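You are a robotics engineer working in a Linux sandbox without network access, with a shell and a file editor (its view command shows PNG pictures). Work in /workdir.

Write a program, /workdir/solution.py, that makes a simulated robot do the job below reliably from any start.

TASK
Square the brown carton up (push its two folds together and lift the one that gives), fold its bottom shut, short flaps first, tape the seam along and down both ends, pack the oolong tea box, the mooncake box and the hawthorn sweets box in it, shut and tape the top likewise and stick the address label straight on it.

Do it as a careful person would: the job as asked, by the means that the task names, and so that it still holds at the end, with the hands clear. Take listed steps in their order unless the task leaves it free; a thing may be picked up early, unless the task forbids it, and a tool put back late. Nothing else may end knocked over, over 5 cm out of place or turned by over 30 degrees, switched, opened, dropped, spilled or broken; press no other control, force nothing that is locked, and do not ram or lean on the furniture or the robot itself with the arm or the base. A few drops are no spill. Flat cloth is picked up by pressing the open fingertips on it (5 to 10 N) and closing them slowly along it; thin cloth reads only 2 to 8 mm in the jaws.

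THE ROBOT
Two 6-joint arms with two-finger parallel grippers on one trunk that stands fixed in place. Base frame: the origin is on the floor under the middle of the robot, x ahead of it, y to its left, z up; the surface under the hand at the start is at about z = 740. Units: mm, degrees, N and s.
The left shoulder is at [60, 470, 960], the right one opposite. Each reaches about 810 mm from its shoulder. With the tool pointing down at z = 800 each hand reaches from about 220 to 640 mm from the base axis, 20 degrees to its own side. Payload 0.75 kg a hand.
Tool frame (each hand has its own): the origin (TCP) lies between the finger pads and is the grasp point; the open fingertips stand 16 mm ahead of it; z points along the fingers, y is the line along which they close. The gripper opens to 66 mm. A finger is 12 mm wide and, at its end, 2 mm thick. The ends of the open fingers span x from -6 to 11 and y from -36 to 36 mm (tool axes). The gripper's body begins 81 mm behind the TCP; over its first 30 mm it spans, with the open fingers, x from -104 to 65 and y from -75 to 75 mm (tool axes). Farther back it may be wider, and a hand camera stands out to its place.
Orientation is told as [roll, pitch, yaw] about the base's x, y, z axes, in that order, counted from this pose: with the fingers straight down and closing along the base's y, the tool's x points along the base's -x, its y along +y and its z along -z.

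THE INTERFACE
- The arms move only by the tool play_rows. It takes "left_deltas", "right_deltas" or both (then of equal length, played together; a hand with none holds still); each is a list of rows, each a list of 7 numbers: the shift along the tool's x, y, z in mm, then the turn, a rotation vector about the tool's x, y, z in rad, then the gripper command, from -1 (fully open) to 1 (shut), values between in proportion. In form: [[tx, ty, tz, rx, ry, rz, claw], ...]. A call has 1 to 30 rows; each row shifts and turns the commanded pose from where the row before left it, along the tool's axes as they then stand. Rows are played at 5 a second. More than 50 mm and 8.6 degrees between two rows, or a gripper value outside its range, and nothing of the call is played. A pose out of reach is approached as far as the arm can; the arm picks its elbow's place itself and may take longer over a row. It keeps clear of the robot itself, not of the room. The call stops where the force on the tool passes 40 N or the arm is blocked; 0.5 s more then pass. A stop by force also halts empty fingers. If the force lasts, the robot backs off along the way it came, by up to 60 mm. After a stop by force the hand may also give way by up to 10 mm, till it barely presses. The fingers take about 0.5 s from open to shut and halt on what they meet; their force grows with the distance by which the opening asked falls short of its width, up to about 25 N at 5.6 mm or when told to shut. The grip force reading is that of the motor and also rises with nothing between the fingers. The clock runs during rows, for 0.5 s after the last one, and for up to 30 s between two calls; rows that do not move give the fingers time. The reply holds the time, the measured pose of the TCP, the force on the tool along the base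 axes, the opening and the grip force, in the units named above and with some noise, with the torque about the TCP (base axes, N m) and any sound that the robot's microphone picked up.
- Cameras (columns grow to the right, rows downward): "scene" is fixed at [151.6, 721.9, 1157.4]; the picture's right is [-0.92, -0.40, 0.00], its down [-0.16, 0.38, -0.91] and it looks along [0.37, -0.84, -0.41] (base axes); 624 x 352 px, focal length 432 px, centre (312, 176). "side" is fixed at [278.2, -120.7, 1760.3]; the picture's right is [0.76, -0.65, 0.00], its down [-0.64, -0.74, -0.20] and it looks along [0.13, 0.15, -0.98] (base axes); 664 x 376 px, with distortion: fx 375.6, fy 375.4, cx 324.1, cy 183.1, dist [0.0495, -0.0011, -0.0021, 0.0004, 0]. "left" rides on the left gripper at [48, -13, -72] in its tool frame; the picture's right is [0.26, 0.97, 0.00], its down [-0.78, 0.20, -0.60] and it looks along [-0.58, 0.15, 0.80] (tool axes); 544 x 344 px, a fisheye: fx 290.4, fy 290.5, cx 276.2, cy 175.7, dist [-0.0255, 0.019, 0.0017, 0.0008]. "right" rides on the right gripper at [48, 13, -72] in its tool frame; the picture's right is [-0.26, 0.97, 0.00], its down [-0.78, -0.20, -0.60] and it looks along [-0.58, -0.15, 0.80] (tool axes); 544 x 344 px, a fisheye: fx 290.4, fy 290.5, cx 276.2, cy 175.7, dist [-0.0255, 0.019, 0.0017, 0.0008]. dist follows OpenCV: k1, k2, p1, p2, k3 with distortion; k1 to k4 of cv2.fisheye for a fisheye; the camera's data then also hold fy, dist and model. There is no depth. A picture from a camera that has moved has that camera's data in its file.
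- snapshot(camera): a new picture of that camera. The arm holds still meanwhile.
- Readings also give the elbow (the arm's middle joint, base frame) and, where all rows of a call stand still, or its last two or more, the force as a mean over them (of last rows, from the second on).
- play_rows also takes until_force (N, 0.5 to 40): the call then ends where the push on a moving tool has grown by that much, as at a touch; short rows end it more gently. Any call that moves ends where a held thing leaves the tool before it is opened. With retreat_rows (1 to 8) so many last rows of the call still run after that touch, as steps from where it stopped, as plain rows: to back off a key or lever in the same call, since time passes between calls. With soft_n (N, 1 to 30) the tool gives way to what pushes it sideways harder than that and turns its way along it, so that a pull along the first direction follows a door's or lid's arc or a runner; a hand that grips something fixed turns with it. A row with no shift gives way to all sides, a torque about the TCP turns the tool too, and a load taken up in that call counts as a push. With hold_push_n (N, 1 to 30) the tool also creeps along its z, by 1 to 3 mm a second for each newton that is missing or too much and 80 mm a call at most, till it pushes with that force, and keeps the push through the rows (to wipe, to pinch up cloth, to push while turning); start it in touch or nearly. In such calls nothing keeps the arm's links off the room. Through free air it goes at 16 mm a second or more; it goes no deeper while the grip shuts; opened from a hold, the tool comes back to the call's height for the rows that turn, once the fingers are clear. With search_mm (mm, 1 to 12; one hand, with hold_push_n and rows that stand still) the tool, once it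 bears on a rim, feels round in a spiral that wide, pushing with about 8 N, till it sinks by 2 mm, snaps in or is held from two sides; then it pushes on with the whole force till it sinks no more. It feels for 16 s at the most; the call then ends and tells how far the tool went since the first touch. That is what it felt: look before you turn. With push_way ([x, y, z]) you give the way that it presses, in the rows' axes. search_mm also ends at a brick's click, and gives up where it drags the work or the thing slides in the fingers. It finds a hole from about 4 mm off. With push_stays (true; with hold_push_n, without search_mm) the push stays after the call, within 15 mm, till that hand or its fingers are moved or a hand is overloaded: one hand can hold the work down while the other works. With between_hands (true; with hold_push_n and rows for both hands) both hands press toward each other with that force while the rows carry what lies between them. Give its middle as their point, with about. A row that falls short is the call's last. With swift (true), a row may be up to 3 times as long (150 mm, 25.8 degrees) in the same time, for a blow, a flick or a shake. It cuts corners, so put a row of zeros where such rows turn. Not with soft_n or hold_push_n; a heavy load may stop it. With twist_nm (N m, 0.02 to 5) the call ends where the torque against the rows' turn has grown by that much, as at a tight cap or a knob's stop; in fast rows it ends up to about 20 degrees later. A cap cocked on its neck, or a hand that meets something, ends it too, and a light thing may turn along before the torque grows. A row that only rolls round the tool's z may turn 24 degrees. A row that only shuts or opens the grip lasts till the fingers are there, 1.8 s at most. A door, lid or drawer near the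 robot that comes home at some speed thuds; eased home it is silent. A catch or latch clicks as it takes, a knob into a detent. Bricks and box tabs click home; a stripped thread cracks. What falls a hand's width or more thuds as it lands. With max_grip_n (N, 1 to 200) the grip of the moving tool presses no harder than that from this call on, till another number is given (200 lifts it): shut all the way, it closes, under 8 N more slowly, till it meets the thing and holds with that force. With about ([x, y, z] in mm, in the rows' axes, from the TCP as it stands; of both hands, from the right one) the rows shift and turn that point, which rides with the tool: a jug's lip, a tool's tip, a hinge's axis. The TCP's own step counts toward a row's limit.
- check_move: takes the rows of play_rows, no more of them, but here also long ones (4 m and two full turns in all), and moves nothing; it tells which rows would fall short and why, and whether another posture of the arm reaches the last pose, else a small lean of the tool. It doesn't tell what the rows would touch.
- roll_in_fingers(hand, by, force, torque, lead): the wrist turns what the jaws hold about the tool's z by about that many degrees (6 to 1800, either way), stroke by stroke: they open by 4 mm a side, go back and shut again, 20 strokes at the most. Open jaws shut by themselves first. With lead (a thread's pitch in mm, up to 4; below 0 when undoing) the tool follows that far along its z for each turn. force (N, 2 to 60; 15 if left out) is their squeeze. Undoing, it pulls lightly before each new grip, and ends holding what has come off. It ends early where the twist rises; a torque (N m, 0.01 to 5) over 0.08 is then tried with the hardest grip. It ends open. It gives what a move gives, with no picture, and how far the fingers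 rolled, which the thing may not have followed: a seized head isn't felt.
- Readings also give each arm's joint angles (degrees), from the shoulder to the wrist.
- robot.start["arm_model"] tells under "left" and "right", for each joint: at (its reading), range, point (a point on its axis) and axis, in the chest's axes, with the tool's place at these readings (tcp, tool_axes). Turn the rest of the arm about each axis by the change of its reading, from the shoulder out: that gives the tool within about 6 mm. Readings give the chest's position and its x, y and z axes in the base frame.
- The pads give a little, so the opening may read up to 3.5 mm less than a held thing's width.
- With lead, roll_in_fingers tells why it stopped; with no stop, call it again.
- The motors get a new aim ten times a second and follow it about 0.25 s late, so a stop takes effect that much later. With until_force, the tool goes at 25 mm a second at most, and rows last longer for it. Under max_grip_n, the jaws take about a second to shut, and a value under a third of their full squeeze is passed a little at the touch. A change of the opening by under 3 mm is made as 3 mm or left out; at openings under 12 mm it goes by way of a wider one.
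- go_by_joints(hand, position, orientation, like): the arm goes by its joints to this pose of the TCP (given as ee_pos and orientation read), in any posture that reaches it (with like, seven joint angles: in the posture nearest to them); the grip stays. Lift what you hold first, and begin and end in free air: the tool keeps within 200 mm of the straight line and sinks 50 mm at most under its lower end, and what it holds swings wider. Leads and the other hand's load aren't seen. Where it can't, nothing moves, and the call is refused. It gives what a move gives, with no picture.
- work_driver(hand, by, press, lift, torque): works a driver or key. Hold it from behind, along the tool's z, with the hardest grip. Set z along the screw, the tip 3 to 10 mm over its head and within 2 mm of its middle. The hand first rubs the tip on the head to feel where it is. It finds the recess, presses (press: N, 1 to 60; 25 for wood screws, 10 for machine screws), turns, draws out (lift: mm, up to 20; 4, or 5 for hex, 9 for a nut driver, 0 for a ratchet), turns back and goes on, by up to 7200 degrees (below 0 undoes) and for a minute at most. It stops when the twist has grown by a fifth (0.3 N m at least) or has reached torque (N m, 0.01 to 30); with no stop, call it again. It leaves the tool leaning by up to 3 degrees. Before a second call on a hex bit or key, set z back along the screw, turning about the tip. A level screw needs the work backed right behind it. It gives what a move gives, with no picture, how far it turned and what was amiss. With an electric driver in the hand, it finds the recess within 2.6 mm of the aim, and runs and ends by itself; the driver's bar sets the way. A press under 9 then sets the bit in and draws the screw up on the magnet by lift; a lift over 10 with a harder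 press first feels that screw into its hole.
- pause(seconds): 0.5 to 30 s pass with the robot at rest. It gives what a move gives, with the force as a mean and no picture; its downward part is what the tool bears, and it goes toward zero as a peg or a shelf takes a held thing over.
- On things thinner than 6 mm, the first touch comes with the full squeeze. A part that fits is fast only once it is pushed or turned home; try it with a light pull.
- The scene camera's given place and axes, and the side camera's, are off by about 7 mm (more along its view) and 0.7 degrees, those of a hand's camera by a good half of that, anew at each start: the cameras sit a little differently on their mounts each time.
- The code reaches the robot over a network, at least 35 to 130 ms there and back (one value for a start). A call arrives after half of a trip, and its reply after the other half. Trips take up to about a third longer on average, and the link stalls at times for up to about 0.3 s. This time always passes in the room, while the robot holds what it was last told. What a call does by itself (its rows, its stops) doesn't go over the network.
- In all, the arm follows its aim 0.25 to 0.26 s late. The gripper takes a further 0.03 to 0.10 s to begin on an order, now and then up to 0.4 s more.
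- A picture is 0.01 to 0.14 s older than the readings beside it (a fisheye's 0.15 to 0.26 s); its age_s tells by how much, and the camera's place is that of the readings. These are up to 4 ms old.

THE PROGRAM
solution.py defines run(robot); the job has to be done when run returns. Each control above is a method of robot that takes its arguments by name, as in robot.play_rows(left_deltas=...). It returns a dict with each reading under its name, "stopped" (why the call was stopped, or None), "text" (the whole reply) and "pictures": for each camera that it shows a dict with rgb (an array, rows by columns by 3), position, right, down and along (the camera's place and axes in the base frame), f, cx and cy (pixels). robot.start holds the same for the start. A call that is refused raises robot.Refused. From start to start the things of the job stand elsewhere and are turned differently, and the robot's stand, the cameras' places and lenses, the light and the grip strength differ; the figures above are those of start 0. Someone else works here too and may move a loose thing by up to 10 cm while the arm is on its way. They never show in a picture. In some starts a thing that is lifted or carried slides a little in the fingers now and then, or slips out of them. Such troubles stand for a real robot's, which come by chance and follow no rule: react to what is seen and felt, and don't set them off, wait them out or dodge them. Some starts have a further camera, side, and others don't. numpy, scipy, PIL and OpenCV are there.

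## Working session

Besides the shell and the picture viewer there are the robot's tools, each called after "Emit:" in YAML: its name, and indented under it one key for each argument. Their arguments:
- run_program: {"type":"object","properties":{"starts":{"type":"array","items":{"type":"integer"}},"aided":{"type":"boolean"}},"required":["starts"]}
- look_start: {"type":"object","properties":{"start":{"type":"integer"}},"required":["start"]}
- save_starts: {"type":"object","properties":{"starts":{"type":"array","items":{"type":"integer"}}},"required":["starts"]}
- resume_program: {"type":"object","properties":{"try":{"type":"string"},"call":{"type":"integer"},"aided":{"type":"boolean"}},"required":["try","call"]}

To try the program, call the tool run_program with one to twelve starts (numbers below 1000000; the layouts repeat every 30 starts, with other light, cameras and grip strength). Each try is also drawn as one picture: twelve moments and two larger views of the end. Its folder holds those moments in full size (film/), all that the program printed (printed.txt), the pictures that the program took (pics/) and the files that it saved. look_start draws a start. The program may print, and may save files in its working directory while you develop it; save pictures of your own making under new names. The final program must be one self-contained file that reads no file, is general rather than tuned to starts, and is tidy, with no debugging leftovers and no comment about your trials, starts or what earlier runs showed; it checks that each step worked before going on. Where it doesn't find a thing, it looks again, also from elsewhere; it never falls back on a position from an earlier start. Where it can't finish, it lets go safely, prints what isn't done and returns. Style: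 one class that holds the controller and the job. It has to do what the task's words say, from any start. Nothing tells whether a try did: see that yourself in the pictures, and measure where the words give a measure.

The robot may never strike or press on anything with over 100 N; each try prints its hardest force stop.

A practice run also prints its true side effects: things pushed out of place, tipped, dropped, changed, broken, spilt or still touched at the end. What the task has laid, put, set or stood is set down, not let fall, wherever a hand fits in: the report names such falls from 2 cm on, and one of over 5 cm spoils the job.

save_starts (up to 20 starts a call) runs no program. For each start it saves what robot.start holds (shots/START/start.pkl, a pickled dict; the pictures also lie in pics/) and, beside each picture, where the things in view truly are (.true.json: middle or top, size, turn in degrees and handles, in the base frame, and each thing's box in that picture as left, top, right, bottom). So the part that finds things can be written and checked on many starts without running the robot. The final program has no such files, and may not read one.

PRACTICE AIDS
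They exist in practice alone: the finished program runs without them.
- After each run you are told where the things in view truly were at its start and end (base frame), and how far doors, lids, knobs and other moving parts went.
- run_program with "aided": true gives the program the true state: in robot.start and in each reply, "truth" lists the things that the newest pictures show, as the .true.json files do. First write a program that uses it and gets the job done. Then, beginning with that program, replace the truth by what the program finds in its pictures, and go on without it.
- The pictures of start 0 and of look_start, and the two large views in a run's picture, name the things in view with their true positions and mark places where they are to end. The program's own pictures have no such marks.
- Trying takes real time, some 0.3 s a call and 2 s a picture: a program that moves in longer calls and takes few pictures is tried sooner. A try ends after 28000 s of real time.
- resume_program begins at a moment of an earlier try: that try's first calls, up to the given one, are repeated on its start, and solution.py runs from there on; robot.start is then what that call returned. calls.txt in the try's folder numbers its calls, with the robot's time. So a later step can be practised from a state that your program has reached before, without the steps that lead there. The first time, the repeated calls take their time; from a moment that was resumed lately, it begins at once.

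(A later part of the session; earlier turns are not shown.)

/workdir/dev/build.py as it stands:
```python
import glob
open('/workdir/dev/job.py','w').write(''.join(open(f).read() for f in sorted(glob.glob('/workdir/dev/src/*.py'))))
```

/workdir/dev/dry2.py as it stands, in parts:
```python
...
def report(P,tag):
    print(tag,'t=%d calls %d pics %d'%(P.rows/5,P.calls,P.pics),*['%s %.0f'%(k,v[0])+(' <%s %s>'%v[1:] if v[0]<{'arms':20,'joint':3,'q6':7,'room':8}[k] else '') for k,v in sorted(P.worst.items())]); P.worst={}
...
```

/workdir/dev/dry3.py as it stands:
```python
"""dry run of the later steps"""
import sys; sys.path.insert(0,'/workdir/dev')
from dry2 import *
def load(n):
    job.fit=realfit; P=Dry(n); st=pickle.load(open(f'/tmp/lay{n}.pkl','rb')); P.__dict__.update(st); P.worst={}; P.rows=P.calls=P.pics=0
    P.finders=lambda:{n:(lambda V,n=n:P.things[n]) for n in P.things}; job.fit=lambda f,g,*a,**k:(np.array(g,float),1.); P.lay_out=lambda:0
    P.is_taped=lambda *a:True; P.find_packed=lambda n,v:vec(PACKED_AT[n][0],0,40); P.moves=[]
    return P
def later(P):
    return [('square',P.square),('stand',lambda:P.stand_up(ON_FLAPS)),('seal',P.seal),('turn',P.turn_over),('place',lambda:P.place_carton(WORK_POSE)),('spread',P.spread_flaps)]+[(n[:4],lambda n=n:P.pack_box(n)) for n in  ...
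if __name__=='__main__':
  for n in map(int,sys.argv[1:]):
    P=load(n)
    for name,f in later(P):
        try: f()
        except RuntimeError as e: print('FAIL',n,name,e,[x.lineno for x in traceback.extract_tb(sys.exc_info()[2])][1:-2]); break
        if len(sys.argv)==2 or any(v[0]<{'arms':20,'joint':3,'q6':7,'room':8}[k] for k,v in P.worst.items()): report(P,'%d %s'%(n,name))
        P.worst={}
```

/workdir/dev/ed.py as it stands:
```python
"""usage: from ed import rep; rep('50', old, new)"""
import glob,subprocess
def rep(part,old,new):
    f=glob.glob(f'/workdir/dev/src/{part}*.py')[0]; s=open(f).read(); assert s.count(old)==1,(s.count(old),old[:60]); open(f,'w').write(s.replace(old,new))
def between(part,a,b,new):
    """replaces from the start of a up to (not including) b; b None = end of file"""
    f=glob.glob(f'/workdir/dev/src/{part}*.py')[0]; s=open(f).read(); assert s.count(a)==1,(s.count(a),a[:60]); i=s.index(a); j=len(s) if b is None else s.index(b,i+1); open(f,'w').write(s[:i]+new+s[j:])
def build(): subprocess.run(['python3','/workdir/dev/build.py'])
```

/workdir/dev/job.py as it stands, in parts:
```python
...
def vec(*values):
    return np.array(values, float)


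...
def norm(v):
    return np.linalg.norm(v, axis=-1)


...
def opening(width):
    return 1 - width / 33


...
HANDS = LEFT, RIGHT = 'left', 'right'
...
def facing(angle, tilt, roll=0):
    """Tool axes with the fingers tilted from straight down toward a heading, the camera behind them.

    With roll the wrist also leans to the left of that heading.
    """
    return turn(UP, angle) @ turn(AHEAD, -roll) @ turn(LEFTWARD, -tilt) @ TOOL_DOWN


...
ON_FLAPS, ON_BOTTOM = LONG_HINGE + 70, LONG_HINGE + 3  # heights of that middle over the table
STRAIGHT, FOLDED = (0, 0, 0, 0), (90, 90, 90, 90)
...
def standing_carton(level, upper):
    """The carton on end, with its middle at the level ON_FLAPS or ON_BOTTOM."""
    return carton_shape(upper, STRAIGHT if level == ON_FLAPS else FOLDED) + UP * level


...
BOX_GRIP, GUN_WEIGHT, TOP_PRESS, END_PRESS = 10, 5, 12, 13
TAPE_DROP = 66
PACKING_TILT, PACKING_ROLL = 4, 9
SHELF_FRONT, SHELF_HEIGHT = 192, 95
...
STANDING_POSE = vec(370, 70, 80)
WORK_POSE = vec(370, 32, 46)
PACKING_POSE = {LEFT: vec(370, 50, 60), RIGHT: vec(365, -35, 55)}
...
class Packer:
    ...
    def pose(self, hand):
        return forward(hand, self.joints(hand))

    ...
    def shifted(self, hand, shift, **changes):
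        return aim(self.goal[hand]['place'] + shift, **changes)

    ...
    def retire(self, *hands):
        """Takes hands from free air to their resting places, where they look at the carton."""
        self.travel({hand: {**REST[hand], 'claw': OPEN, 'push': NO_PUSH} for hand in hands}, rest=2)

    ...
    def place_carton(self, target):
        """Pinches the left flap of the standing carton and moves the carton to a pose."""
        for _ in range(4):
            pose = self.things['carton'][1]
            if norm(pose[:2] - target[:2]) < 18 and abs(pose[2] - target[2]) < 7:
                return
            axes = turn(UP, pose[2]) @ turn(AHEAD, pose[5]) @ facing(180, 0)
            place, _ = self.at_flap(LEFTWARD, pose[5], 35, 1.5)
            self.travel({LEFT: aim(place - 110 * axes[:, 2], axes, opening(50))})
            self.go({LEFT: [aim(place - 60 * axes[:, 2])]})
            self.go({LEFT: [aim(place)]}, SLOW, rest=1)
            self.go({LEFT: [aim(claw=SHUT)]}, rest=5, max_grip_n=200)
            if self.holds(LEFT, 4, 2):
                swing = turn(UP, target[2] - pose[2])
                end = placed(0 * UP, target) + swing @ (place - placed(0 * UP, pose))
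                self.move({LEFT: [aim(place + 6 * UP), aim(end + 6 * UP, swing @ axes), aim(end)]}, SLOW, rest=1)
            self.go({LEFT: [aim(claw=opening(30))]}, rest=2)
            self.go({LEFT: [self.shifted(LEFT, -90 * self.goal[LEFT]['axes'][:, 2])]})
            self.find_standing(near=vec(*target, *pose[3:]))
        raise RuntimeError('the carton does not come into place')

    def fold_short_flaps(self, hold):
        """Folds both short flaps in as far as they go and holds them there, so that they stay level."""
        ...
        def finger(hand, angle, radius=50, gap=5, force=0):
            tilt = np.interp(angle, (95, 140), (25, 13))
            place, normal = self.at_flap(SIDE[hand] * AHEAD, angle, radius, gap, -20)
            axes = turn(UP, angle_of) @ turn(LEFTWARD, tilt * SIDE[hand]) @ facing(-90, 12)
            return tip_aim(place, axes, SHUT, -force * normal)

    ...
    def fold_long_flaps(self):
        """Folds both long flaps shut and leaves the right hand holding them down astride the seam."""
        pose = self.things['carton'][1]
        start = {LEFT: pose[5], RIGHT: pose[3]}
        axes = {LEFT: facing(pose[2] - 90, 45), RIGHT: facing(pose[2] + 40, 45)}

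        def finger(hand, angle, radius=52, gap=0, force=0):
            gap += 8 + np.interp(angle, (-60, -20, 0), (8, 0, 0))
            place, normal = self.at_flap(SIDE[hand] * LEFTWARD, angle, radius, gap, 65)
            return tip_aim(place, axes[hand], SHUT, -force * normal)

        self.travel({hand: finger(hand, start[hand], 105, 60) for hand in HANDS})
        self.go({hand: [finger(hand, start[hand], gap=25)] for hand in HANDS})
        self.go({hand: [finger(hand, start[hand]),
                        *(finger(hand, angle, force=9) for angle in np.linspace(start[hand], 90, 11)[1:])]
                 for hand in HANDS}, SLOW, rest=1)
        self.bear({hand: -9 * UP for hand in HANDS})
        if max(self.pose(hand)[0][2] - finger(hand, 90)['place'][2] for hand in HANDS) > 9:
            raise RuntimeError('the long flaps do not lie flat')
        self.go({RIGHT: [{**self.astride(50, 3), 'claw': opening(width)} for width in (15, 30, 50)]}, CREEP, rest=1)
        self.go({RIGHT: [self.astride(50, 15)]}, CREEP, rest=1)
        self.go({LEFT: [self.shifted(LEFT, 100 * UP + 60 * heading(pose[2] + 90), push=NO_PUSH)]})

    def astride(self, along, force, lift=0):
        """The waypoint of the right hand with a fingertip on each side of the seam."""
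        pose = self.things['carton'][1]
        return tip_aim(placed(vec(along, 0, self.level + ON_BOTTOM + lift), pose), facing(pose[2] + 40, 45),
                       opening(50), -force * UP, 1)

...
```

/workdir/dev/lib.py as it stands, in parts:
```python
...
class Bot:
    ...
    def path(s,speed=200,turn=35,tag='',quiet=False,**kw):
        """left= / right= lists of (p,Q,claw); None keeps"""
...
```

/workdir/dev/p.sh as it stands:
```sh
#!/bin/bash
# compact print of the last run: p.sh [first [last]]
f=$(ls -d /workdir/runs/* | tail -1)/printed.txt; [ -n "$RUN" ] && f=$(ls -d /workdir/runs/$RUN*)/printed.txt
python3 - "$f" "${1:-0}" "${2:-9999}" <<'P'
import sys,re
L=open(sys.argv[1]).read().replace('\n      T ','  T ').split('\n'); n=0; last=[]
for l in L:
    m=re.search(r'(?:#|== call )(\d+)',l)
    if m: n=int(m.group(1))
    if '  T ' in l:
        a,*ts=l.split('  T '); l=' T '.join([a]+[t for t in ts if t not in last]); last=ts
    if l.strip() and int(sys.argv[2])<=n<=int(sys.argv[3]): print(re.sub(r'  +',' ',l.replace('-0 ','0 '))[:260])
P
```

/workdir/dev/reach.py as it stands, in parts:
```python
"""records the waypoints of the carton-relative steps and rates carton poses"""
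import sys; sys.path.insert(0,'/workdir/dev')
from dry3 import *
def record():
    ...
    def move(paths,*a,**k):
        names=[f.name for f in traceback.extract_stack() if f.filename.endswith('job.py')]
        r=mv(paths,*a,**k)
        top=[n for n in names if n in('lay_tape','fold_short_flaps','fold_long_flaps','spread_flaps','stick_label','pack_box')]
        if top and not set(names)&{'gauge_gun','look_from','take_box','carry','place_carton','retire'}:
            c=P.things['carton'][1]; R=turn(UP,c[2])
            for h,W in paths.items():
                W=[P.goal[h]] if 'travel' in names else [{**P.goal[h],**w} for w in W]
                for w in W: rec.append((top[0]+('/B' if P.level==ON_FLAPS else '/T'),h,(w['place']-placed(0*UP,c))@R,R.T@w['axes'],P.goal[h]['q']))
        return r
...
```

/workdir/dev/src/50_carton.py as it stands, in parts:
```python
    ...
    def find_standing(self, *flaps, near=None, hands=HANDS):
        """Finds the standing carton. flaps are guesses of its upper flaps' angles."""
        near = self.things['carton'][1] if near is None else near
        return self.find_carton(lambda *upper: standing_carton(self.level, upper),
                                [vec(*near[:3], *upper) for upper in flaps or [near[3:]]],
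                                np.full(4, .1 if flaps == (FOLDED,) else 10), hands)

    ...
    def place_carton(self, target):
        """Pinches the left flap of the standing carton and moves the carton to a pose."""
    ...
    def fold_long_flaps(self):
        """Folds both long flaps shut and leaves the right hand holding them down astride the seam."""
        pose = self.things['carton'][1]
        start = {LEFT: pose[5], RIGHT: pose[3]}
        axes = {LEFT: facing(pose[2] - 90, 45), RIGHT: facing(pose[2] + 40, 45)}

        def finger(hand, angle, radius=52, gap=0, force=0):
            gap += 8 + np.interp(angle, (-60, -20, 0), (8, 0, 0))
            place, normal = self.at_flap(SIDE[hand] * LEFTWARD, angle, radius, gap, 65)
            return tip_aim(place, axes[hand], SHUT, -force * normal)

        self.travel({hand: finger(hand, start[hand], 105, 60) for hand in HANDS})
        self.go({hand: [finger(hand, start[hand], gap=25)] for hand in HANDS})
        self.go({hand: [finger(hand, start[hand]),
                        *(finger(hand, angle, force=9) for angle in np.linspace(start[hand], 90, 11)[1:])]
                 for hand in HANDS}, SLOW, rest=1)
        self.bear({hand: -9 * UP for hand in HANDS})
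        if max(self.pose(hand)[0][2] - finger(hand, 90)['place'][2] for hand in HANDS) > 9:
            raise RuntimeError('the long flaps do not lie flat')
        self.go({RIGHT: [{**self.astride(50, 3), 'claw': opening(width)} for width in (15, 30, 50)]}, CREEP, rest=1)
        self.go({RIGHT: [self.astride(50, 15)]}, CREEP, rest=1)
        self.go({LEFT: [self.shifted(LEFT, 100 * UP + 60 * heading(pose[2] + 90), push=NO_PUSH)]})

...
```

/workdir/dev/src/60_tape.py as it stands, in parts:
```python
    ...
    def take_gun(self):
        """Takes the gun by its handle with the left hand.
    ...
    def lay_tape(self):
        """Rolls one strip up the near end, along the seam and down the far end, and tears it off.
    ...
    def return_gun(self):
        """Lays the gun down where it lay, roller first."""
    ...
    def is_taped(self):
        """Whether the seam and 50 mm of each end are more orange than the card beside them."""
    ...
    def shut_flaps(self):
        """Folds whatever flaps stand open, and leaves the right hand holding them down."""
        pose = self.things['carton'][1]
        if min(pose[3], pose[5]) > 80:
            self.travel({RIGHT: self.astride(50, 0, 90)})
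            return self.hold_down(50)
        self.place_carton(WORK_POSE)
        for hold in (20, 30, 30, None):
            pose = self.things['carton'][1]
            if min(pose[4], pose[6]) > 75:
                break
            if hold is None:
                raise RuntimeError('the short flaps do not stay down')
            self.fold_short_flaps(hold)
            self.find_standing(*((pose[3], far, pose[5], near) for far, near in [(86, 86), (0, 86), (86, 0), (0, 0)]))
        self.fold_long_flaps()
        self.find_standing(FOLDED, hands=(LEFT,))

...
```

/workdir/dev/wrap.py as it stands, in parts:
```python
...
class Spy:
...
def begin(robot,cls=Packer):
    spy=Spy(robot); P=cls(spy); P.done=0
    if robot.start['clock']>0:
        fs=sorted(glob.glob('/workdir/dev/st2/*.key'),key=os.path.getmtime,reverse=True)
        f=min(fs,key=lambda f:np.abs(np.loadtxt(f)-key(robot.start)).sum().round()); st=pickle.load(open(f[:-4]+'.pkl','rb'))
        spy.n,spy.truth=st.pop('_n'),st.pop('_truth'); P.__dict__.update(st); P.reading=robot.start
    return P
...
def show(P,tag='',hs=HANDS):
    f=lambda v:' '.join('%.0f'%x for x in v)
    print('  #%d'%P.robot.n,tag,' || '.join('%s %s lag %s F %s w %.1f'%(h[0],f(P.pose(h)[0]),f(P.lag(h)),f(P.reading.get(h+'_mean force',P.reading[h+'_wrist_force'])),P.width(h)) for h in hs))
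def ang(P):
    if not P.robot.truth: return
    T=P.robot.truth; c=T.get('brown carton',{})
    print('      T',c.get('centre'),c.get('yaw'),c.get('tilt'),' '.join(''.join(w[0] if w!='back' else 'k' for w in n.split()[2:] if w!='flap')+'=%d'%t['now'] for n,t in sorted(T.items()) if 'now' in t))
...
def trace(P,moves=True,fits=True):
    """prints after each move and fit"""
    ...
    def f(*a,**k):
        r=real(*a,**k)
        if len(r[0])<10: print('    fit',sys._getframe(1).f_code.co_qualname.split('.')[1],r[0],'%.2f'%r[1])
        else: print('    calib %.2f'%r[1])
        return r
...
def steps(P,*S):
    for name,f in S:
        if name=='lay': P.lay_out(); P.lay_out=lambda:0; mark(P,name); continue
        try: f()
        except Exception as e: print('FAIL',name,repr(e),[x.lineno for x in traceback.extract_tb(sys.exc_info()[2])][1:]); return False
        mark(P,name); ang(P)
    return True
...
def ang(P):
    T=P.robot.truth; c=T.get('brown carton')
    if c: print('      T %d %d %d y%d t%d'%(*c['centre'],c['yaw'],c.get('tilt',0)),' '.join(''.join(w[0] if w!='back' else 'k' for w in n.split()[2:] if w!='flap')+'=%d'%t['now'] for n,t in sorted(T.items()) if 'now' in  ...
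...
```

```bash
cd /workdir; python3 - <<'E'
import sys; sys.path.insert(0,'dev')
from ed import *
rep('30','WORK_POSE = vec(370, 32, 46)','WORK_POSE = vec(352, 45, 46)')
rep('50','axes = {LEFT: facing(pose[2] - 90, 45), RIGHT','axes = {LEFT: facing(pose[2] - 110, 45), RIGHT')
rep('50','if norm(pose[:2] - target[:2]) < 18 and abs(pose[2] - target[2]) < 7:','if norm(pose[:2] - target[:2]) < 12 and abs(pose[2] - target[2]) < 4:')
build()
E
python3 dev/reach.py "[(x,y,a) for a in (41,46,51) for x,y in ((352,45),(365,45),(352,30),(352,60))]" | sed 's/pack_box[^ ]*//'; python3 dev/dry3.py 7
cat > /tmp/t3.py <<'E'
import sys; sys.path.insert(0,'/workdir/dev')
from dry3 import *
for lev,fl in((ON_FLAPS,0),(ON_BOTTOM,-55)):
    P=load(7); P.level=lev; P.things['carton']=(standing_carton(lev,(fl,0,fl,0)),vec(*WORK_POSE,fl,0,fl,0)); P.retire(*HANDS); P.worst={}
    P.fold_short_flaps(1); report(P,'short'); P.retire(*HANDS); P.fold_long_flaps(); report(P,'long')
E
python3 /tmp/t3.py
```

```text
(352, 45, 41) short/Bl:19/29/59  lay_tape/Tl:68/14/35
(365, 45, 41) short/Bl:9/25/61 long/Br:42/31/36 lay_tape/Bl:36/19/48  short/Tl:36/30/52 lay_tape/Tl:55/12/36
(352, 30, 41) short/Bl:12/27/60 lay_tape/Bl:41/21/48  short/Tl:40/30/51 lay_tape/Tl:66/14/36
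(352, 60, 41) short/Bl:25/30/58 long/Br:44/30/35  lay_tape/Tl:69/14/35
(352, 45, 46) short/Bl:36/35/56 long/Br:33/31/39 lay_tape/Bl:38/28/47 
(365, 45, 46) short/Bl:26/32/58 long/Br:23/29/40 lay_tape/Bl:36/26/48 
(352, 30, 46) short/Bl:30/34/57 long/Br:41/33/38 lay_tape/Bl:25/28/48 
(352, 60, 46) short/Bl:43/35/55 long/Br:24/28/40 
(352, 45, 51) long/Br:13/25/43 lay_tape/Bl:22/34/48  long/Tl:264/7/9 long/Tr:32/14/37
(365, 45, 51) short/Bl:44/38/55 long/Br:3/20/45 lay_tape/Bl:20/32/48  long/Tl:255/11/10 long/Tr:21/11/38
(352, 30, 51) long/Br:21/29/42 lay_tape/Bl:10/34/47  long/Tl:254/3/7 long/Tr:39/16/36 lay_tape/Tl:42/25/36
(352, 60, 51) long/Br:5/21/44 lay_tape/Bl:34/34/47  long/Tl:274/11/11 long/Tr:24/12/37
7 square t=47 calls 12 pics 4 arms 118 joint 23 q6 34 room 8 <square.raise_walls ('l', 46, array([393., 322., 806.]))>
7 stand t=67 calls 21 pics 8 arms 158 joint 22 q6 36 room 18
7 seal t=225 calls 76 pics 28 arms -2 <seal.lay_tape (116, 39)> joint 23 q6 19 room -49 <release.bear ('l', 0, array([381., 336., 749.]))>
7 turn t=264 calls 92 pics 36 arms 193 joint 4 q6 16 room 2 <turn_over.stand_up ('l', 21, array([185., 104., 837.]))>
7 place t=279 calls 100 pics 40 arms 159 joint 42 q6 64 room 99
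7 spread t=297 calls 105 pics 44 arms 42 joint 30 q6 27 room 99
7 oolo t=352 calls 129 pics 61 arms 146 joint 23 q6 28 room 14
7 moon t=388 calls 145 pics 74 arms 198 joint 22 q6 42 room 26
7 hawt t=423 calls 161 pics 87 arms 192 joint 25 q6 26 room 44
7 seal t=586 calls 216 pics 107 arms -2 <seal.lay_tape (116, 39)> joint 19 q6 16 room -49 <release.bear ('l', 0, array([381., 336., 749.]))>
7 label t=642 calls 241 pics 111 arms 35 joint 28 q6 23 room 7 <label.stick_label ('r', 29, array([ 188., -110.,  842.]))>
short t=15 calls 6 pics 0 arms 21 joint 30 q6 54 room 99
long t=34 calls 14 pics 0 arms 11 <fold_long_flaps (0, 1)> joint 28 q6 19 room 99
short t=15 calls 6 pics 0 arms 21 joint 32 q6 45 room 91
long t=35 calls 14 pics 0 arms 11 <fold_long_flaps (0, 1)> joint 19 q6 16 room 32
```

```bash
cd /workdir; sed -i 's/self.astride(50,/self.astride(HOLD_AT,/g; s/self.hold_down(50)/self.hold_down(HOLD_AT)/' dev/src/50_carton.py dev/src/60_tape.py; python3 - <<'E'
import sys; sys.path.insert(0,'dev')
from ed import *
rep('30','TAPE_DROP = 66\n','TAPE_DROP, HOLD_AT = 66, 64\n')
rep('50','angle, radius, gap, 65)','angle, radius, gap, 80 if hand == LEFT else HOLD_AT)')
build()
E
python3 dev/reach.py "[(x,y,a) for a in (41,46,51) for x,y in ((352,45),(365,45),(352,30),(352,60))]" | sed 's/pack_box[^ ]*//'; python3 dev/dry3.py 7 | grep seal; python3 /tmp/t3.py
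cat > solution.py <<'E'
import sys; sys.path.insert(0,'/workdir/dev')
from wrap import *
def run(robot):
    P=begin(robot); trace(P,('turn_over','stand_up','spread_flaps','lay_tape'),True); self=P
    P.extra=lambda:(ang(P) if P.gun_grip is None else None)
    def rest():
        self.take_gun(); self.lay_tape(); self.return_gun(); self.find_standing(FOLDED)
        print('taped',self.is_taped(),(100*self.tape_seen).round())
    try:
        steps(P,('shut',P.shut_flaps),('seal',rest),('turn',P.turn_over),('place',lambda:P.place_carton(WORK_POSE)),('spread',P.spread_flaps))
    except Exception as e: print('FAIL',repr(e),traceback.format_exc())
    print('\n'*3000)
E
```

```text
(352, 45, 41) short/Bl:19/29/59  lay_tape/Tl:68/14/35
(365, 45, 41) short/Bl:9/25/61 long/Br:43/30/38 lay_tape/Bl:36/19/48  short/Tl:36/30/52 lay_tape/Tl:55/12/36
(352, 30, 41) short/Bl:12/27/60 lay_tape/Bl:41/21/48  short/Tl:40/30/51 lay_tape/Tl:66/14/36
(352, 60, 41) short/Bl:25/30/58  lay_tape/Tl:69/14/35
(352, 45, 46) short/Bl:36/35/56 long/Br:34/30/41 lay_tape/Bl:38/28/47 
(365, 45, 46) short/Bl:26/32/58 long/Br:24/28/42 lay_tape/Bl:36/26/48 
(352, 30, 46) short/Bl:30/34/57 long/Br:42/32/40 lay_tape/Bl:25/28/48 
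(352, 60, 46) short/Bl:43/35/55 long/Br:25/27/42 
(352, 45, 51) long/Br:14/26/45 lay_tape/Bl:22/34/48  long/Tl:265/13/11 long/Tr:33/15/38
(365, 45, 51) short/Bl:44/38/55 long/Br:4/21/47 lay_tape/Bl:20/32/48 lay_tape/Br:43/27/34  long/Tr:22/11/40
(352, 30, 51) long/Br:22/29/44 lay_tape/Bl:10/34/47  long/Tl:255/9/10 long/Tr:40/16/38 lay_tape/Tl:42/25/36
(352, 60, 51) long/Br:5/22/46 lay_tape/Bl:34/34/47 lay_tape/Br:40/26/33  long/Tl:275/14/13 long/Tr:25/12/39
7 seal t=225 calls 76 pics 28 arms 10 <seal.lay_tape (116, 39)> joint 23 q6 21 room -49 <release.bear ('l', 0, array([381., 336., 749.]))>
7 seal t=586 calls 216 pics 107 arms 10 <seal.lay_tape (116, 39)> joint 19 q6 17 room -49 <release.bear ('l', 0, array([381., 336., 749.]))>
short t=15 calls 6 pics 0 arms 21 joint 30 q6 54 room 99
long t=34 calls 14 pics 0 arms 12 <fold_long_flaps (0, 1)> joint 29 q6 21 room 99
short t=15 calls 6 pics 0 arms 21 joint 32 q6 45 room 91
long t=35 calls 14 pics 0 arms 12 <fold_long_flaps (0, 1)> joint 19 q6 17 room 32
```

Emit:
resume_program:
  try: "053_start7"
  call: 134
  aided: true

```text
start 7: the program ran to its end; ended at 383 s after 107 calls; force stops 0; side effects: none; picture: runs/063_start7/film.png
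truly, at the start (base frame, mm): brown carton middle [420.0, 109.0, 742.0], turned -88.0 degrees; oolong tea box middle [336.0, -268.0, 760.0], turned 60.0 degrees; brown carton inside top [375.0, 107.0, 813.0], turned -88.0 degrees; mooncake box middle [459.0, -354.0, 758.0], turned 76.0 degrees; hawthorn sweets box middle [320.0, -436.0, 756.0], turned -87.0 degrees; address label middle [651.0, -282.0, 815.0], turned -79.0 degrees; brown carton left bottom flap middle [336.0, 135.0, 748.0], turned to 0.0 degrees (shut 90.0, open 0.0); brown carton front bottom flap middle [334.0, 105.0, 742.0], turned to 0.0 degrees (shut 90.0, open 0.0); brown carton left wall middle [419.0, 139.0, 748.0], turned to 2.0 degrees (shut 90.0, open 0.0); brown carton back bottom flap middle [339.0, -35.0, 751.0], turned to 0.0 degrees (shut 90.0, open 0.0); brown carton back wall middle [426.0, -31.0, 751.0], turned to 178.0 degrees (shut 90.0, open 0.0); brown carton right bottom flap middle [345.0, -65.0, 744.0], turned to -0.0 degrees (shut 90.0, open 0.0); brown carton left top flap middle [501.0, 142.0, 748.0], turned to 0.0 degrees (shut 90.0, open 0.0); brown carton front top flap middle [506.0, 112.0, 742.0], turned to 0.0 degrees (shut 90.0, open 0.0); brown carton right wall middle [427.0, -62.0, 744.0], turned to 2.0 degrees (shut 90.0, open 0.0); brown carton back top flap middle [512.0, -28.0, 751.0], turned to 0.0 degrees (shut 90.0, open 0.0)
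truly, at the end (base frame, mm): brown carton middle [277.0, 134.0, 861.0], turned -139.0 degrees; oolong tea box middle [294.0, -269.0, 760.0], turned 119.0 degrees; brown carton inside top [324.0, 80.0, 906.0], turned -139.0 degrees; mooncake box middle [459.0, -354.0, 758.0], turned 76.0 degrees; hawthorn sweets box middle [320.0, -436.0, 756.0], turned -87.0 degrees; address label middle [651.0, -282.0, 815.0], turned -79.0 degrees; brown carton left wall middle [399.0, 144.0, 861.0], turned to 87.3 degrees (shut 90.0, open 0.0); brown carton right wall middle [245.0, 11.0, 861.0], turned to 87.3 degrees (shut 90.0, open 0.0); brown carton left bottom flap middle [371.0, 122.0, 909.0], turned to 88.3 degrees (shut 90.0, open 0.0); brown carton right bottom flap middle [273.0, 33.0, 909.0], turned to 88.7 degrees (shut 90.0, open 0.0); brown carton left top flap middle [399.0, 144.0, 779.0], turned to -0.0 degrees (shut 90.0, open 0.0); brown carton right top flap middle [245.0, 11.0, 779.0], turned to 0.0 degrees (shut 90.0, open 0.0); brown carton back bottom flap middle [347.0, 43.0, 933.0], turned to 53.4 degrees (shut 90.0, open 0.0); brown carton front bottom flap middle [292.0, 117.0, 940.0], turned to 38.4 degrees (shut 90.0, open 0.0); brown carton back wall middle [366.0, 21.0, 861.0], turned to 92.7 degrees (shut 90.0, open 0.0); brown carton front top flap middle [277.0, 134.0, 775.0], turned to 0.3 degrees (shut 90.0, open 0.0)
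truly, parts that move: brown carton left bottom flap turns from 90 (shut) to 0 (open) degrees: 0 at the start, 0 to 142.8 on the way, 88.3 at the end; brown carton front bottom flap turns from 90 (shut) to 0 (open) degrees: 0 at the start, -0.3 to 90.3 on the way, 38.4 at the end; brown carton left wall turns from 90 (shut) to 0 (open) degrees: 2 at the start, 2 to 135 on the way, 87.3 at the end; brown carton back bottom flap turns from 90 (shut) to 0 (open) degrees: 0 at the start, -6.5 to 90.7 on the way, 53.4 at the end; brown carton back wall turns from 90 (shut) to 0 (open) degrees: 178 at the start, 45 to 178 on the way, 92.7 at the end; brown carton right bottom flap turns from 90 (shut) to 0 (open) degrees: -0 at the start, -0 to 142.9 on the way, 88.7 at the end; brown carton left top flap turns from 90 (shut) to 0 (open) degrees: 0 at the start, 0 to 0 on the way, -0 at the end; brown carton front top flap turns from 90 (shut) to 0 (open) degrees: 0 at the start, -3 to 11.4 on the way, 0.3 at the end
```

```bash
cd /workdir; dev/p.sh
```

```text
 fit find_carton [352.3 44. 46.6 -0.5 -0.5 -2.8 -0.5] 0.91
 fit find_carton [350.8 42.9 47.4 -1.3 85.8 -0.6 87.7] 0.92
 fit find_carton [333.7 69.1 36.4 90. 90. 90. 90. ] 0.64
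 fit find_carton [334. 68.7 36. 90. 90. 90. 90. ] 0.64
== call 169 t=264 shut T 291 130 860 y-141 t90 kb=90 kt=-5 fb=51 ft=11 lb=90 lw=87 rb=90
 fit find_gun [436.6 355.5 12.5] 0.67
 fit take_gun [437.7 356.1 11.9] 0.84
 fit gauge_gun [ 5.3 0.1 0.3 -1.7 3.1 -0. ] 0.80
 #189 lay_tape:1391 l 200 112 1149 lag 1 -3 -1 F 0 -1 -6 w 21.8
 #190 lay_tape:1392 l 183 -21 1114 lag 0 -1 1 F 0 4 -6 w 21.8
 #191 lay_tape:1394 l 198 -49 1047 lag 3 -1 1 F 0 -1 -1 w 21.8
 #192 lay_tape:1395 l 227 -31 1038 lag 17 5 -8 F -3 -10 -4 w 23.4
 !!#193 ['heard: rip']
 #193 lay_tape:1396 l 223 -34 1105 lag 13 2 0 F 0 2 -7 w 23.0
 #194 lay_tape:1400 l 223 -33 1135 lag 13 4 0 F -1 6 -7 w 21.8
 #195 lay_tape:1402 l 236 -19 1121 lag 0 -1 -2 F 0 -6 8 w 21.8
 #196 lay_tape:1405 r 395 -66 997 lag 1 1 -3 F 4 4 0 w 49.9
 !!#197 ['heard: snap']
 #197 lay_tape:1406 l 372 81 1122 lag -6 -5 -5 F -6 1 2 w 21.8
 #201 lay_tape:1408 l 567 211 943 lag -11 -20 3 F -7 2 -3 w 23.0
 #202 lay_tape:1412 l 595 243 1044 lag 3 2 -8 F 1 0 -6 w 23.0
 #203 lay_tape:1413 l 543 205 1143 lag 3 1 -7 F 0 0 -8 w 22.4 || r 275 20 1015 lag -1 -1 -5 F 0 1 -3 w 49.9
 fit find_carton [320.5 74.6 40.7 90. 90. 90. 90. ] 0.71
taped False [91. 92. 83. 26. 30. 34. 57. 58. 41. 32. 39. 39. 2. 2. 0.]
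== call 239 t=377 seal T 277 134 861 y-139 t90 kb=53 fb=38 lb=88 lw=87 rb=88
 #240 turn_over:1281 l 439 182 982 lag 2 0 0 F 1 -1 2 w 65.9 || r 199 -23 981 lag 2 1 -2 F -1 2 2 w 65.9
 #241 turn_over:1282 l 418 164 882 lag 0 -1 -1 F 1 0 1 w 65.9 || r 219 -8 885 lag 3 -1 3 F -1 -5 1 w 65.9
FAIL turn RuntimeError('the left hand does not reach [406. 156. 882.]') [1283, 631, 75, 605]
```

```bash
cd /workdir; cat runs/063_start7/calls.txt | sed -n 135,172p | cut -c1-150; ls runs/063_start7 runs/063_start7/pics | head -60 | tr '\n' ' '
```

```text
135 191.6 s play_rows
136 192.9 s play_rows
137 194.7 s play_rows
138 196.8 s play_rows
139 199.6 s play_rows
140 201.4 s play_rows
141 202.8 s play_rows
142 205.3 s play_rows
143 205.4 s snapshot
144 205.6 s snapshot
145 205.7 s snapshot
146 205.8 s snapshot
147 210.8 s play_rows
148 212.2 s play_rows
149 216.0 s play_rows
150 216.9 s play_rows
151 237.5 s pause
152 240.1 s play_rows
153 245.1 s play_rows
154 245.1 s snapshot
155 245.3 s snapshot
156 245.4 s snapshot
157 245.5 s snapshot
158 248.9 s play_rows
159 250.0 s play_rows
160 253.6 s play_rows
161 254.6 s play_rows
162 256.8 s play_rows
163 258.3 s play_rows
164 259.9 s play_rows
165 261.9 s play_rows
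166 261.9 s snapshot
167 262.1 s snapshot
168 262.2 s snapshot
169 263.6 s pause
170 266.9 s play_rows
171 267.0 s snapshot
172 267.1 s snapshot
runs/063_start7: calls.txt film film.png pics printed.txt solution.py views146.pkl views157.pkl views168.pkl views173.pkl views175.pkl views188.pkl views218.pkl views223.pkl views228.pkl views233.pkl views238.pkl  runs/063_start7/pics: 172_left.json 172_left.png 173_right.json 173_right.png 174_scene.json 174_scene.png 175_side.json 175_side.png 185_left.json 185_left.png 186_right.json 186_right.png 187_scene.json 187_scene.png 188_side.json 188_side.png 198_left.json 198_left.png 199_scene.json 199_scene.png 200_side.json 200_side.png 203_left.json 203_left.png 204_scene.json 204_scene.png 205_side.json 205_side.png 207_left.json 207_left.png 222_scene.json 222_scene.png 252_left.json 252_left.png 253_right.json 253_right.png 254_scene.json 254_scene.png 255_side.json 255_side.png 
```

View /workdir/runs/063_start7/film.png

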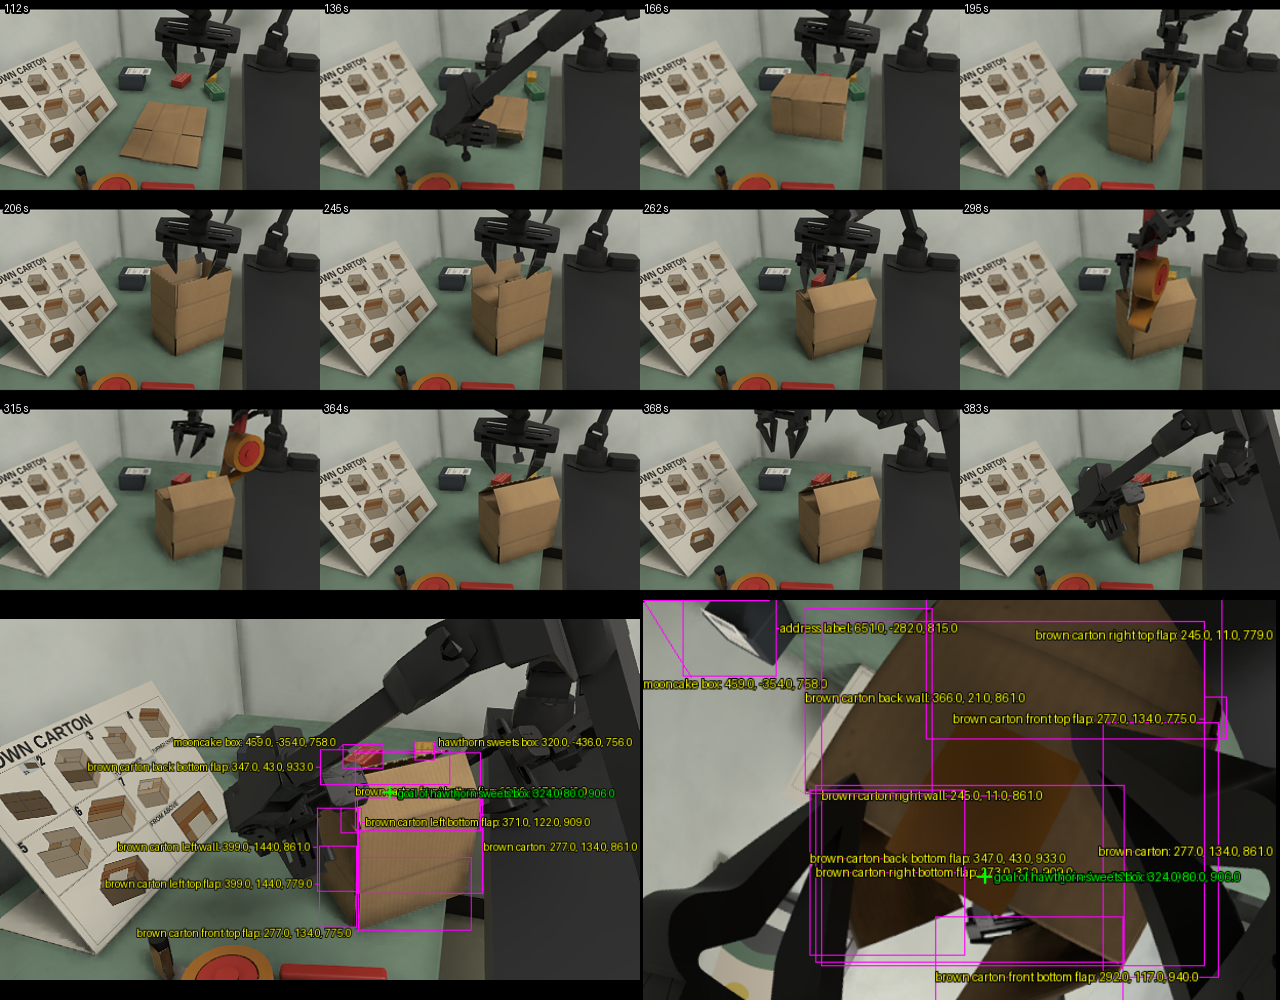

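```bash
cd /workdir; cat > solution.py <<'E'
import sys; sys.path.insert(0,'/workdir/dev')
from wrap import *
def run(robot):
    P=begin(robot); trace(P,('fold_long_flaps',),True); self=P
    mv=P.move
    def split(paths,*a,**k):
        n=len(next(iter(paths.values())))
        if 3<n<13 and len(paths)==2 and sys._getframe(2).f_code.co_name=='fold_long_flaps':
            for i in range(0,n,2): mv({h:w[i:i+2] for h,w in paths.items()},*a,**k); show(P); ang(P)
            return True
        r=mv(paths,*a,**k)
        if 'fold_long_flaps' in [f.name for f in traceback.extract_stack()]: show(P); ang(P)
        return r
    P.move=split
    try:
        steps(P,('place',lambda:P.place_carton(WORK_POSE)),('short',lambda:(P.fold_short_flaps(20),P.find_standing((0,86,0,86)))),('long',P.fold_long_flaps))
    except Exception as e: print('FAIL',repr(e),traceback.format_exc())
    print('\n'*3000)
E
```

```text
(no output)
```

Emit:
resume_program:
  try: "053_start7"
  call: 134
  aided: true

```text
start 7: the program ran to its end; ended at 266 s after 38 calls; force stops 0; side effects: parcel back bottom is still touched; picture: runs/064_start7/film.png
truly, at the start (base frame, mm): brown carton middle [420.0, 109.0, 742.0], turned -88.0 degrees; oolong tea box middle [336.0, -268.0, 760.0], turned 60.0 degrees; brown carton inside top [375.0, 107.0, 813.0], turned -88.0 degrees; mooncake box middle [459.0, -354.0, 758.0], turned 76.0 degrees; hawthorn sweets box middle [320.0, -436.0, 756.0], turned -87.0 degrees; address label middle [651.0, -282.0, 815.0], turned -79.0 degrees; brown carton left bottom flap middle [336.0, 135.0, 748.0], turned to 0.0 degrees (shut 90.0, open 0.0); brown carton front bottom flap middle [334.0, 105.0, 742.0], turned to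 0.0 degrees (shut 90.0, open 0.0); brown carton left wall middle [419.0, 139.0, 748.0], turned to 2.0 degrees (shut 90.0, open 0.0); brown carton back bottom flap middle [339.0, -35.0, 751.0], turned to 0.0 degrees (shut 90.0, open 0.0); brown carton back wall middle [426.0, -31.0, 751.0], turned to 178.0 degrees (shut 90.0, open 0.0); brown carton right bottom flap middle [345.0, -65.0, 744.0], turned to -0.0 degrees (shut 90.0, open 0.0); brown carton left top flap middle [501.0, 142.0, 748.0], turned to 0.0 degrees (shut 90.0, open 0.0); brown carton front top flap middle [506.0, 112.0, 742.0], turned to 0.0 degrees (shut 90.0, open 0.0); brown carton right wall middle [427.0, -62.0, 744.0], turned to 2.0 degrees (shut 90.0, open 0.0); brown carton back top flap middle [512.0, -28.0, 751.0], turned to 0.0 degrees (shut 90.0, open 0.0)
truly, at the end (base frame, mm): brown carton middle [294.0, 129.0, 861.0], turned -143.0 degrees; oolong tea box middle [294.0, -269.0, 760.0], turned 119.0 degrees; brown carton inside top [338.0, 72.0, 906.0], turned -143.0 degrees; mooncake box middle [459.0, -354.0, 758.0], turned 76.0 degrees; hawthorn sweets box middle [320.0, -436.0, 756.0], turned -87.0 degrees; address label middle [651.0, -282.0, 815.0], turned -79.0 degrees; brown carton left bottom flap middle [387.0, 112.0, 908.0], turned to 90.3 degrees (shut 90.0, open 0.0); brown carton back bottom flap middle [355.0, 40.0, 912.0], turned to 90.4 degrees (shut 90.0, open 0.0); brown carton left wall middle [416.0, 132.0, 861.0], turned to 87.2 degrees (shut 90.0, open 0.0); brown carton front bottom flap middle [311.0, 107.0, 934.0], turned to 51.8 degrees (shut 90.0, open 0.0); brown carton back wall middle [376.0, 11.0, 861.0], turned to 92.8 degrees (shut 90.0, open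 0.0); brown carton right bottom flap middle [284.0, 29.0, 908.0], turned to 90.2 degrees (shut 90.0, open 0.0); brown carton left top flap middle [416.0, 132.0, 779.0], turned to -0.0 degrees (shut 90.0, open 0.0); brown carton back top flap middle [379.0, 9.0, 775.0], turned to -5.4 degrees (shut 90.0, open 0.0); brown carton right wall middle [254.0, 8.0, 861.0], turned to 87.2 degrees (shut 90.0, open 0.0); brown carton front top flap middle [297.0, 125.0, 775.0], turned to 7.7 degrees (shut 90.0, open 0.0)
truly, parts that move: brown carton left bottom flap turns from 90 (shut) to 0 (open) degrees: 0 at the start, 0 to 142.8 on the way, 90.3 at the end; brown carton front bottom flap turns from 90 (shut) to 0 (open) degrees: 0 at the start, -0.1 to 90.4 on the way, 51.8 at the end; brown carton left wall turns from 90 (shut) to 0 (open) degrees: 2 at the start, 2 to 90 on the way, 87.2 at the end; brown carton back bottom flap turns from 90 (shut) to 0 (open) degrees: 0 at the start, -1.5 to 90.4 on the way, 90.4 at the end; brown carton back wall turns from 90 (shut) to 0 (open) degrees: 178 at the start, 90 to 178 on the way, 92.8 at the end; brown carton right bottom flap turns from 90 (shut) to 0 (open) degrees: -0 at the start, -0 to 142.9 on the way, 90.2 at the end; brown carton left top flap turns from 90 (shut) to 0 (open) degrees: 0 at the start, 0 to 0 on the way, -0 at the end; brown carton front top flap turns from 90 (shut) to 0 (open) degrees: 0 at the start, -3.7 to 7.7 on the way, 7.7 at the end
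```

```bash
cd /workdir; dev/p.sh
```

```text
 fit find_carton [353.3 44. 46.7 -0.6 -0.6 -2.5 -0.2] 0.92
== call 147 t=207 place T 301 96 861 y-133 t90 lw=89
 fit find_carton [350.5 42.4 46. -1.2 84.6 -0.7 87.5] 0.92
== call 159 t=247 short T 300 94 861 y-133 t90 lb=86 lw=88 rb=86
 #160 l 299 206 1026 lag -2 -1 -1 F 3 -2 1 w 0.0 || r 494 -19 1031 lag -1 1 4 F -6 -5 -2 w 27.2
 #161 l 324 181 972 lag -3 -1 -3 F 1 0 2 w 0.0 || r 469 5 975 lag 0 1 0 F 4 2 1 w 8.6
 #162 l 352 157 976 lag 1 -2 0 F -8 6 0 w 0.0 || r 436 34 969 lag -9 6 -7 F 9 0 0 w 0.3 T 302 115 861 y-140 t90 kb=11 fb=12 lb=86 lw=87 rb=86
 #163 l 362 148 969 lag 0 0 -4 F -6 8 1 w 0.0 || r 428 42 967 lag -5 3 -6 F 8 -3 2 w 0.0 T 299 121 861 y-142 t90 kb=19 fb=32 lb=86 lw=88 rb=86
 #164 l 370 139 958 lag -3 2 -8 F -7 7 4 w 0.0 || r 422 49 964 lag 0 -1 -2 F 7 -4 3 w 0.0 T 298 123 861 y-142 t90 kb=28 fb=50 lb=87 lw=88 rb=86
 #165 l 378 130 945 lag -4 1 -9 F -7 6 3 w 0.0 || r 415 57 955 lag 1 -1 1 F 7 -1 8 w 0.0 T 299 122 861 y-142 t90 kb=49 fb=70 lb=88 lw=88 rb=87
 #166 l 382 125 930 lag -4 1 -9 F -6 4 6 w 0.0 || r 411 61 938 lag 3 -2 -1 F 5 2 9 w 0.3 T 301 120 861 y-142 t90 kb=79 kt=3 fb=89 lb=89 lw=88 rb=89
 #167 l 384 123 929 lag -4 0 -2 F -4 4 12 w 0.0 || r 412 60 931 lag 5 -4 -1 F 5 -1 11 w 0.6 T 303 118 861 y-142 t90 kb=90 kt=5 fb=90 ft=-3 lb=90 lw=88 rb=90
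 #168 l 384 123 929 lag -4 0 0 F -4 5 15 w 0.0 || r 412 60 931 lag 5 -5 0 F 4 -2 14 w 0.6
 #169 l 385 123 929 lag -3 0 0 F -1 1 15 w 0.0 || r 400 77 933 lag 6 -4 3 F -3 -7 3 w 49.6 T 297 126 861 y-143 t90 kb=88 kt=-2 fb=90 ft=4 lb=90 lw=87 rb=90
 #170 l 385 123 929 lag -3 1 0 F -3 3 14 w 0.0 || r 400 78 931 lag 5 -3 0 F 2 -4 17 w 49.3 T 296 127 861 y-143 t90 kb=90 kt=-2 fb=90 ft=5 lb=90 lw=87 rb=90
 #171 l 342 163 1026 lag -3 -2 -3 F -1 -1 -3 w 0.0 || r 398 81 931 lag 3 -1 0 F 2 -1 17 w 49.3 T 294 129 861 y-143 t90 kb=90 kt=-5 fb=51 ft=7 lb=90 lw=87 rb=90
== call 172 t=266 long
```

```bash
cd /workdir; python3 - <<'E'
import sys; sys.path.insert(0,'dev')
from ed import *
rep('30','TAPE_DROP, HOLD_AT = 66, 64\n','TAPE_DROP, HOLD_AT = 66, 58\n')
rep('50','angle, radius, gap, 80 if hand == LEFT else HOLD_AT)','angle, radius, gap, 68)')
rep('50',"*(finger(hand, angle, force=9) for angle in np.linspace(start[hand], 90, 11)[1:])]","*(finger(hand, angle, force=max(4, angle / 10)) for angle in np.linspace(start[hand], 90, 11)[1:])]")
rep('50',"""        self.go({RIGHT: [{**self.astride(HOLD_AT, 3), 'claw': opening(width)} for width in (15, 30, 50)]}, CREEP, rest=1)
        self.go({RIGHT: [self.astride(HOLD_AT, 15)]}, CREEP, rest=1)
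""","""        self.go({RIGHT: [self.shifted(RIGHT, 9 * UP, push=NO_PUSH), self.astride(HOLD_AT, 0, 9), aim()]}, CREEP)
        self.go({RIGHT: [self.astride(HOLD_AT, 15)]}, CREEP, rest=1)
""")
rep('50',"opening(50), -force * UP, 1)","opening(60), -force * UP, 1)")
build()
E
sed -i "s/steps(P,.*/steps(P,('long',P.fold_long_flaps))/" solution.py
```

```text
(no output)
```

Emit:
resume_program:
  try: "064_start7"
  call: 159
  aided: true

```text
start 7: the program ran to its end; ended at 267 s after 13 calls; force stops 0; side effects: parcel back bottom is still touched; parcel front bottom is still touched; picture: runs/065_start7/film.png
truly, at the start (base frame, mm): brown carton middle [420.0, 109.0, 742.0], turned -88.0 degrees; oolong tea box middle [336.0, -268.0, 760.0], turned 60.0 degrees; brown carton inside top [375.0, 107.0, 813.0], turned -88.0 degrees; mooncake box middle [459.0, -354.0, 758.0], turned 76.0 degrees; hawthorn sweets box middle [320.0, -436.0, 756.0], turned -87.0 degrees; address label middle [651.0, -282.0, 815.0], turned -79.0 degrees; brown carton left bottom flap middle [336.0, 135.0, 748.0], turned to 0.0 degrees (shut 90.0, open 0.0); brown carton front bottom flap middle [334.0, 105.0, 742.0], turned to 0.0 degrees (shut 90.0, open 0.0); brown carton left wall middle [419.0, 139.0, 748.0], turned to 2.0 degrees (shut 90.0, open 0.0); brown carton back bottom flap middle [339.0, -35.0, 751.0], turned to 0.0 degrees (shut 90.0, open 0.0); brown carton back wall middle [426.0, -31.0, 751.0], turned to 178.0 degrees (shut 90.0, open 0.0); brown carton right bottom flap middle [345.0, -65.0, 744.0], turned to -0.0 degrees (shut 90.0, open 0.0); brown carton left top flap middle [501.0, 142.0, 748.0], turned to 0.0 degrees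 (shut 90.0, open 0.0); brown carton front top flap middle [506.0, 112.0, 742.0], turned to 0.0 degrees (shut 90.0, open 0.0); brown carton right wall middle [427.0, -62.0, 744.0], turned to 2.0 degrees (shut 90.0, open 0.0); brown carton back top flap middle [512.0, -28.0, 751.0], turned to 0.0 degrees (shut 90.0, open 0.0)
truly, at the end (base frame, mm): brown carton middle [296.0, 98.0, 861.0], turned -132.0 degrees; oolong tea box middle [294.0, -269.0, 760.0], turned 119.0 degrees; brown carton inside top [349.0, 49.0, 906.0], turned -132.0 degrees; mooncake box middle [459.0, -354.0, 758.0], turned 76.0 degrees; hawthorn sweets box middle [320.0, -436.0, 756.0], turned -87.0 degrees; address label middle [651.0, -282.0, 815.0], turned -79.0 degrees; brown carton left bottom flap middle [392.0, 97.0, 907.0], turned to 91.9 degrees (shut 90.0, open 0.0); brown carton back bottom flap middle [374.0, 22.0, 912.0], turned to 90.3 degrees (shut 90.0, open 0.0); brown carton front bottom flap middle [322.0, 74.0, 912.0], turned to 90.4 degrees (shut 90.0, open 0.0); brown carton left wall middle [417.0, 123.0, 861.0], turned to 88.6 degrees (shut 90.0, open 0.0); brown carton back wall middle [400.0, -2.0, 861.0], turned to 91.4 degrees (shut 90.0, open 0.0); brown carton right bottom flap middle [304.0, -1.0, 907.0], turned to 91.1 degrees (shut 90.0, open 0.0); brown carton left top flap middle [417.0, 123.0, 779.0], turned to -0.0 degrees (shut 90.0, open 0.0); brown carton right wall middle [279.0, -27.0, 861.0], turned to 88.6 degrees (shut 90.0, open 0.0); brown carton back top flap middle [400.0, -2.0, 775.0], turned to -0.9 degrees (shut 90.0, open 0.0); brown carton front top flap middle [298.0, 96.0, 775.0], turned to 3.9 degrees (shut 90.0, open 0.0)
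truly, parts that move: brown carton left bottom flap turns from 90 (shut) to 0 (open) degrees: 0 at the start, 0 to 142.8 on the way, 91.9 at the end; brown carton front bottom flap turns from 90 (shut) to 0 (open) degrees: 0 at the start, -0.1 to 90.4 on the way, 90.4 at the end; brown carton left wall turns from 90 (shut) to 0 (open) degrees: 2 at the start, 2 to 90 on the way, 88.6 at the end; brown carton back bottom flap turns from 90 (shut) to 0 (open) degrees: 0 at the start, -1.5 to 90.3 on the way, 90.3 at the end; brown carton back wall turns from 90 (shut) to 0 (open) degrees: 178 at the start, 90 to 178 on the way, 91.4 at the end; brown carton right bottom flap turns from 90 (shut) to 0 (open) degrees: -0 at the start, -0 to 142.9 on the way, 91.1 at the end; brown carton left top flap turns from 90 (shut) to 0 (open) degrees: 0 at the start, 0 to 0 on the way, -0 at the end; brown carton front top flap turns from 90 (shut) to 0 (open) degrees: 0 at the start, 0 to 3.9 on the way, 3.9 at the end
```

```bash
cd /workdir; dev/p.sh
```

```text
 #160 l 291 198 1027 lag -2 0 -1 F 4 -2 0 w 0.0 || r 498 -15 1032 lag 0 2 5 F -4 -4 -1 w 21.1 T 300 94 861 y-133 t90 lb=86 lw=88 rb=86
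 #161 l 315 172 972 lag -4 -1 -3 F -1 2 1 w 0.0 || r 472 8 973 lag 0 1 -2 F 5 4 1 w 1.0
 #162 l 341 149 974 lag -2 -2 -1 F -5 5 0 w 0.0 || r 446 32 970 lag -2 1 -6 F 6 3 -2 w 0.3 T 299 96 861 y-133 t90 kb=6 fb=7 lb=86 lw=88 rb=86
 #163 l 352 137 972 lag -2 -1 -1 F -7 6 2 w 0.0 || r 442 38 969 lag 6 -4 -5 F 10 0 2 w 0.0 T 300 95 861 y-132 t90 kb=14 fb=24 lb=86 lw=88 rb=86
 #164 l 362 129 963 lag -3 0 -3 F -7 6 3 w 0.0 || r 433 48 965 lag 8 -5 -1 F 5 -3 4 w 0.0 T 298 96 861 y-132 t90 kb=28 fb=41 ft=2 lb=87 lw=88 rb=86
 #165 l 370 121 948 lag -3 0 -6 F -6 8 5 w 0.0 || r 424 56 956 lag 7 -5 2 F 6 -4 7 w 0.0 T 297 97 861 y-132 t90 kb=48 fb=65 ft=2 lb=88 lw=89 rb=87
 #166 l 375 116 932 lag -4 1 -8 F -6 6 6 w 0.0 || r 417 61 939 lag 6 -5 -1 F 5 0 7 w 0.0 T 298 96 861 y-132 t90 kb=78 fb=87 lb=89 lw=88 rb=89
 #167 l 377 114 929 lag -3 0 -2 F -2 6 12 w 0.0 || r 416 61 931 lag 7 -6 0 F 6 -1 9 w 0.6 T 299 95 861 y-132 t90 kb=90 fb=90 lb=90 lw=88 rb=90
 #168 l 377 114 929 lag -3 0 0 F -3 4 16 w 0.0 || r 417 61 931 lag 7 -6 0 F 4 -3 10 w 0.6
 #169 l 377 114 929 lag -3 0 0 F -2 3 16 w 0.0 || r 400 72 943 lag 10 -5 3 F 7 3 2 w 60.8 T 299 95 861 y-132 t90 kb=70 kt=2 fb=90 lb=90 lw=88 rb=90
 #170 l 377 114 929 lag -3 0 0 F -3 2 15 w 0.0 || r 395 73 931 lag 5 -4 0 F 3 -3 18 w 60.5 T 299 95 861 y-132 t90 kb=89 kt=2 fb=90 lb=91 lw=88 rb=91
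 #171 l 337 156 1026 lag 0 0 -3 F -1 0 -2 w 0.0 || r 392 76 931 lag 2 -1 0 F 0 0 16 w 60.5 T 296 98 861 y-132 t90 kb=90 fb=90 ft=3 lb=91 lw=88 rb=91
== call 172 t=266 long
```

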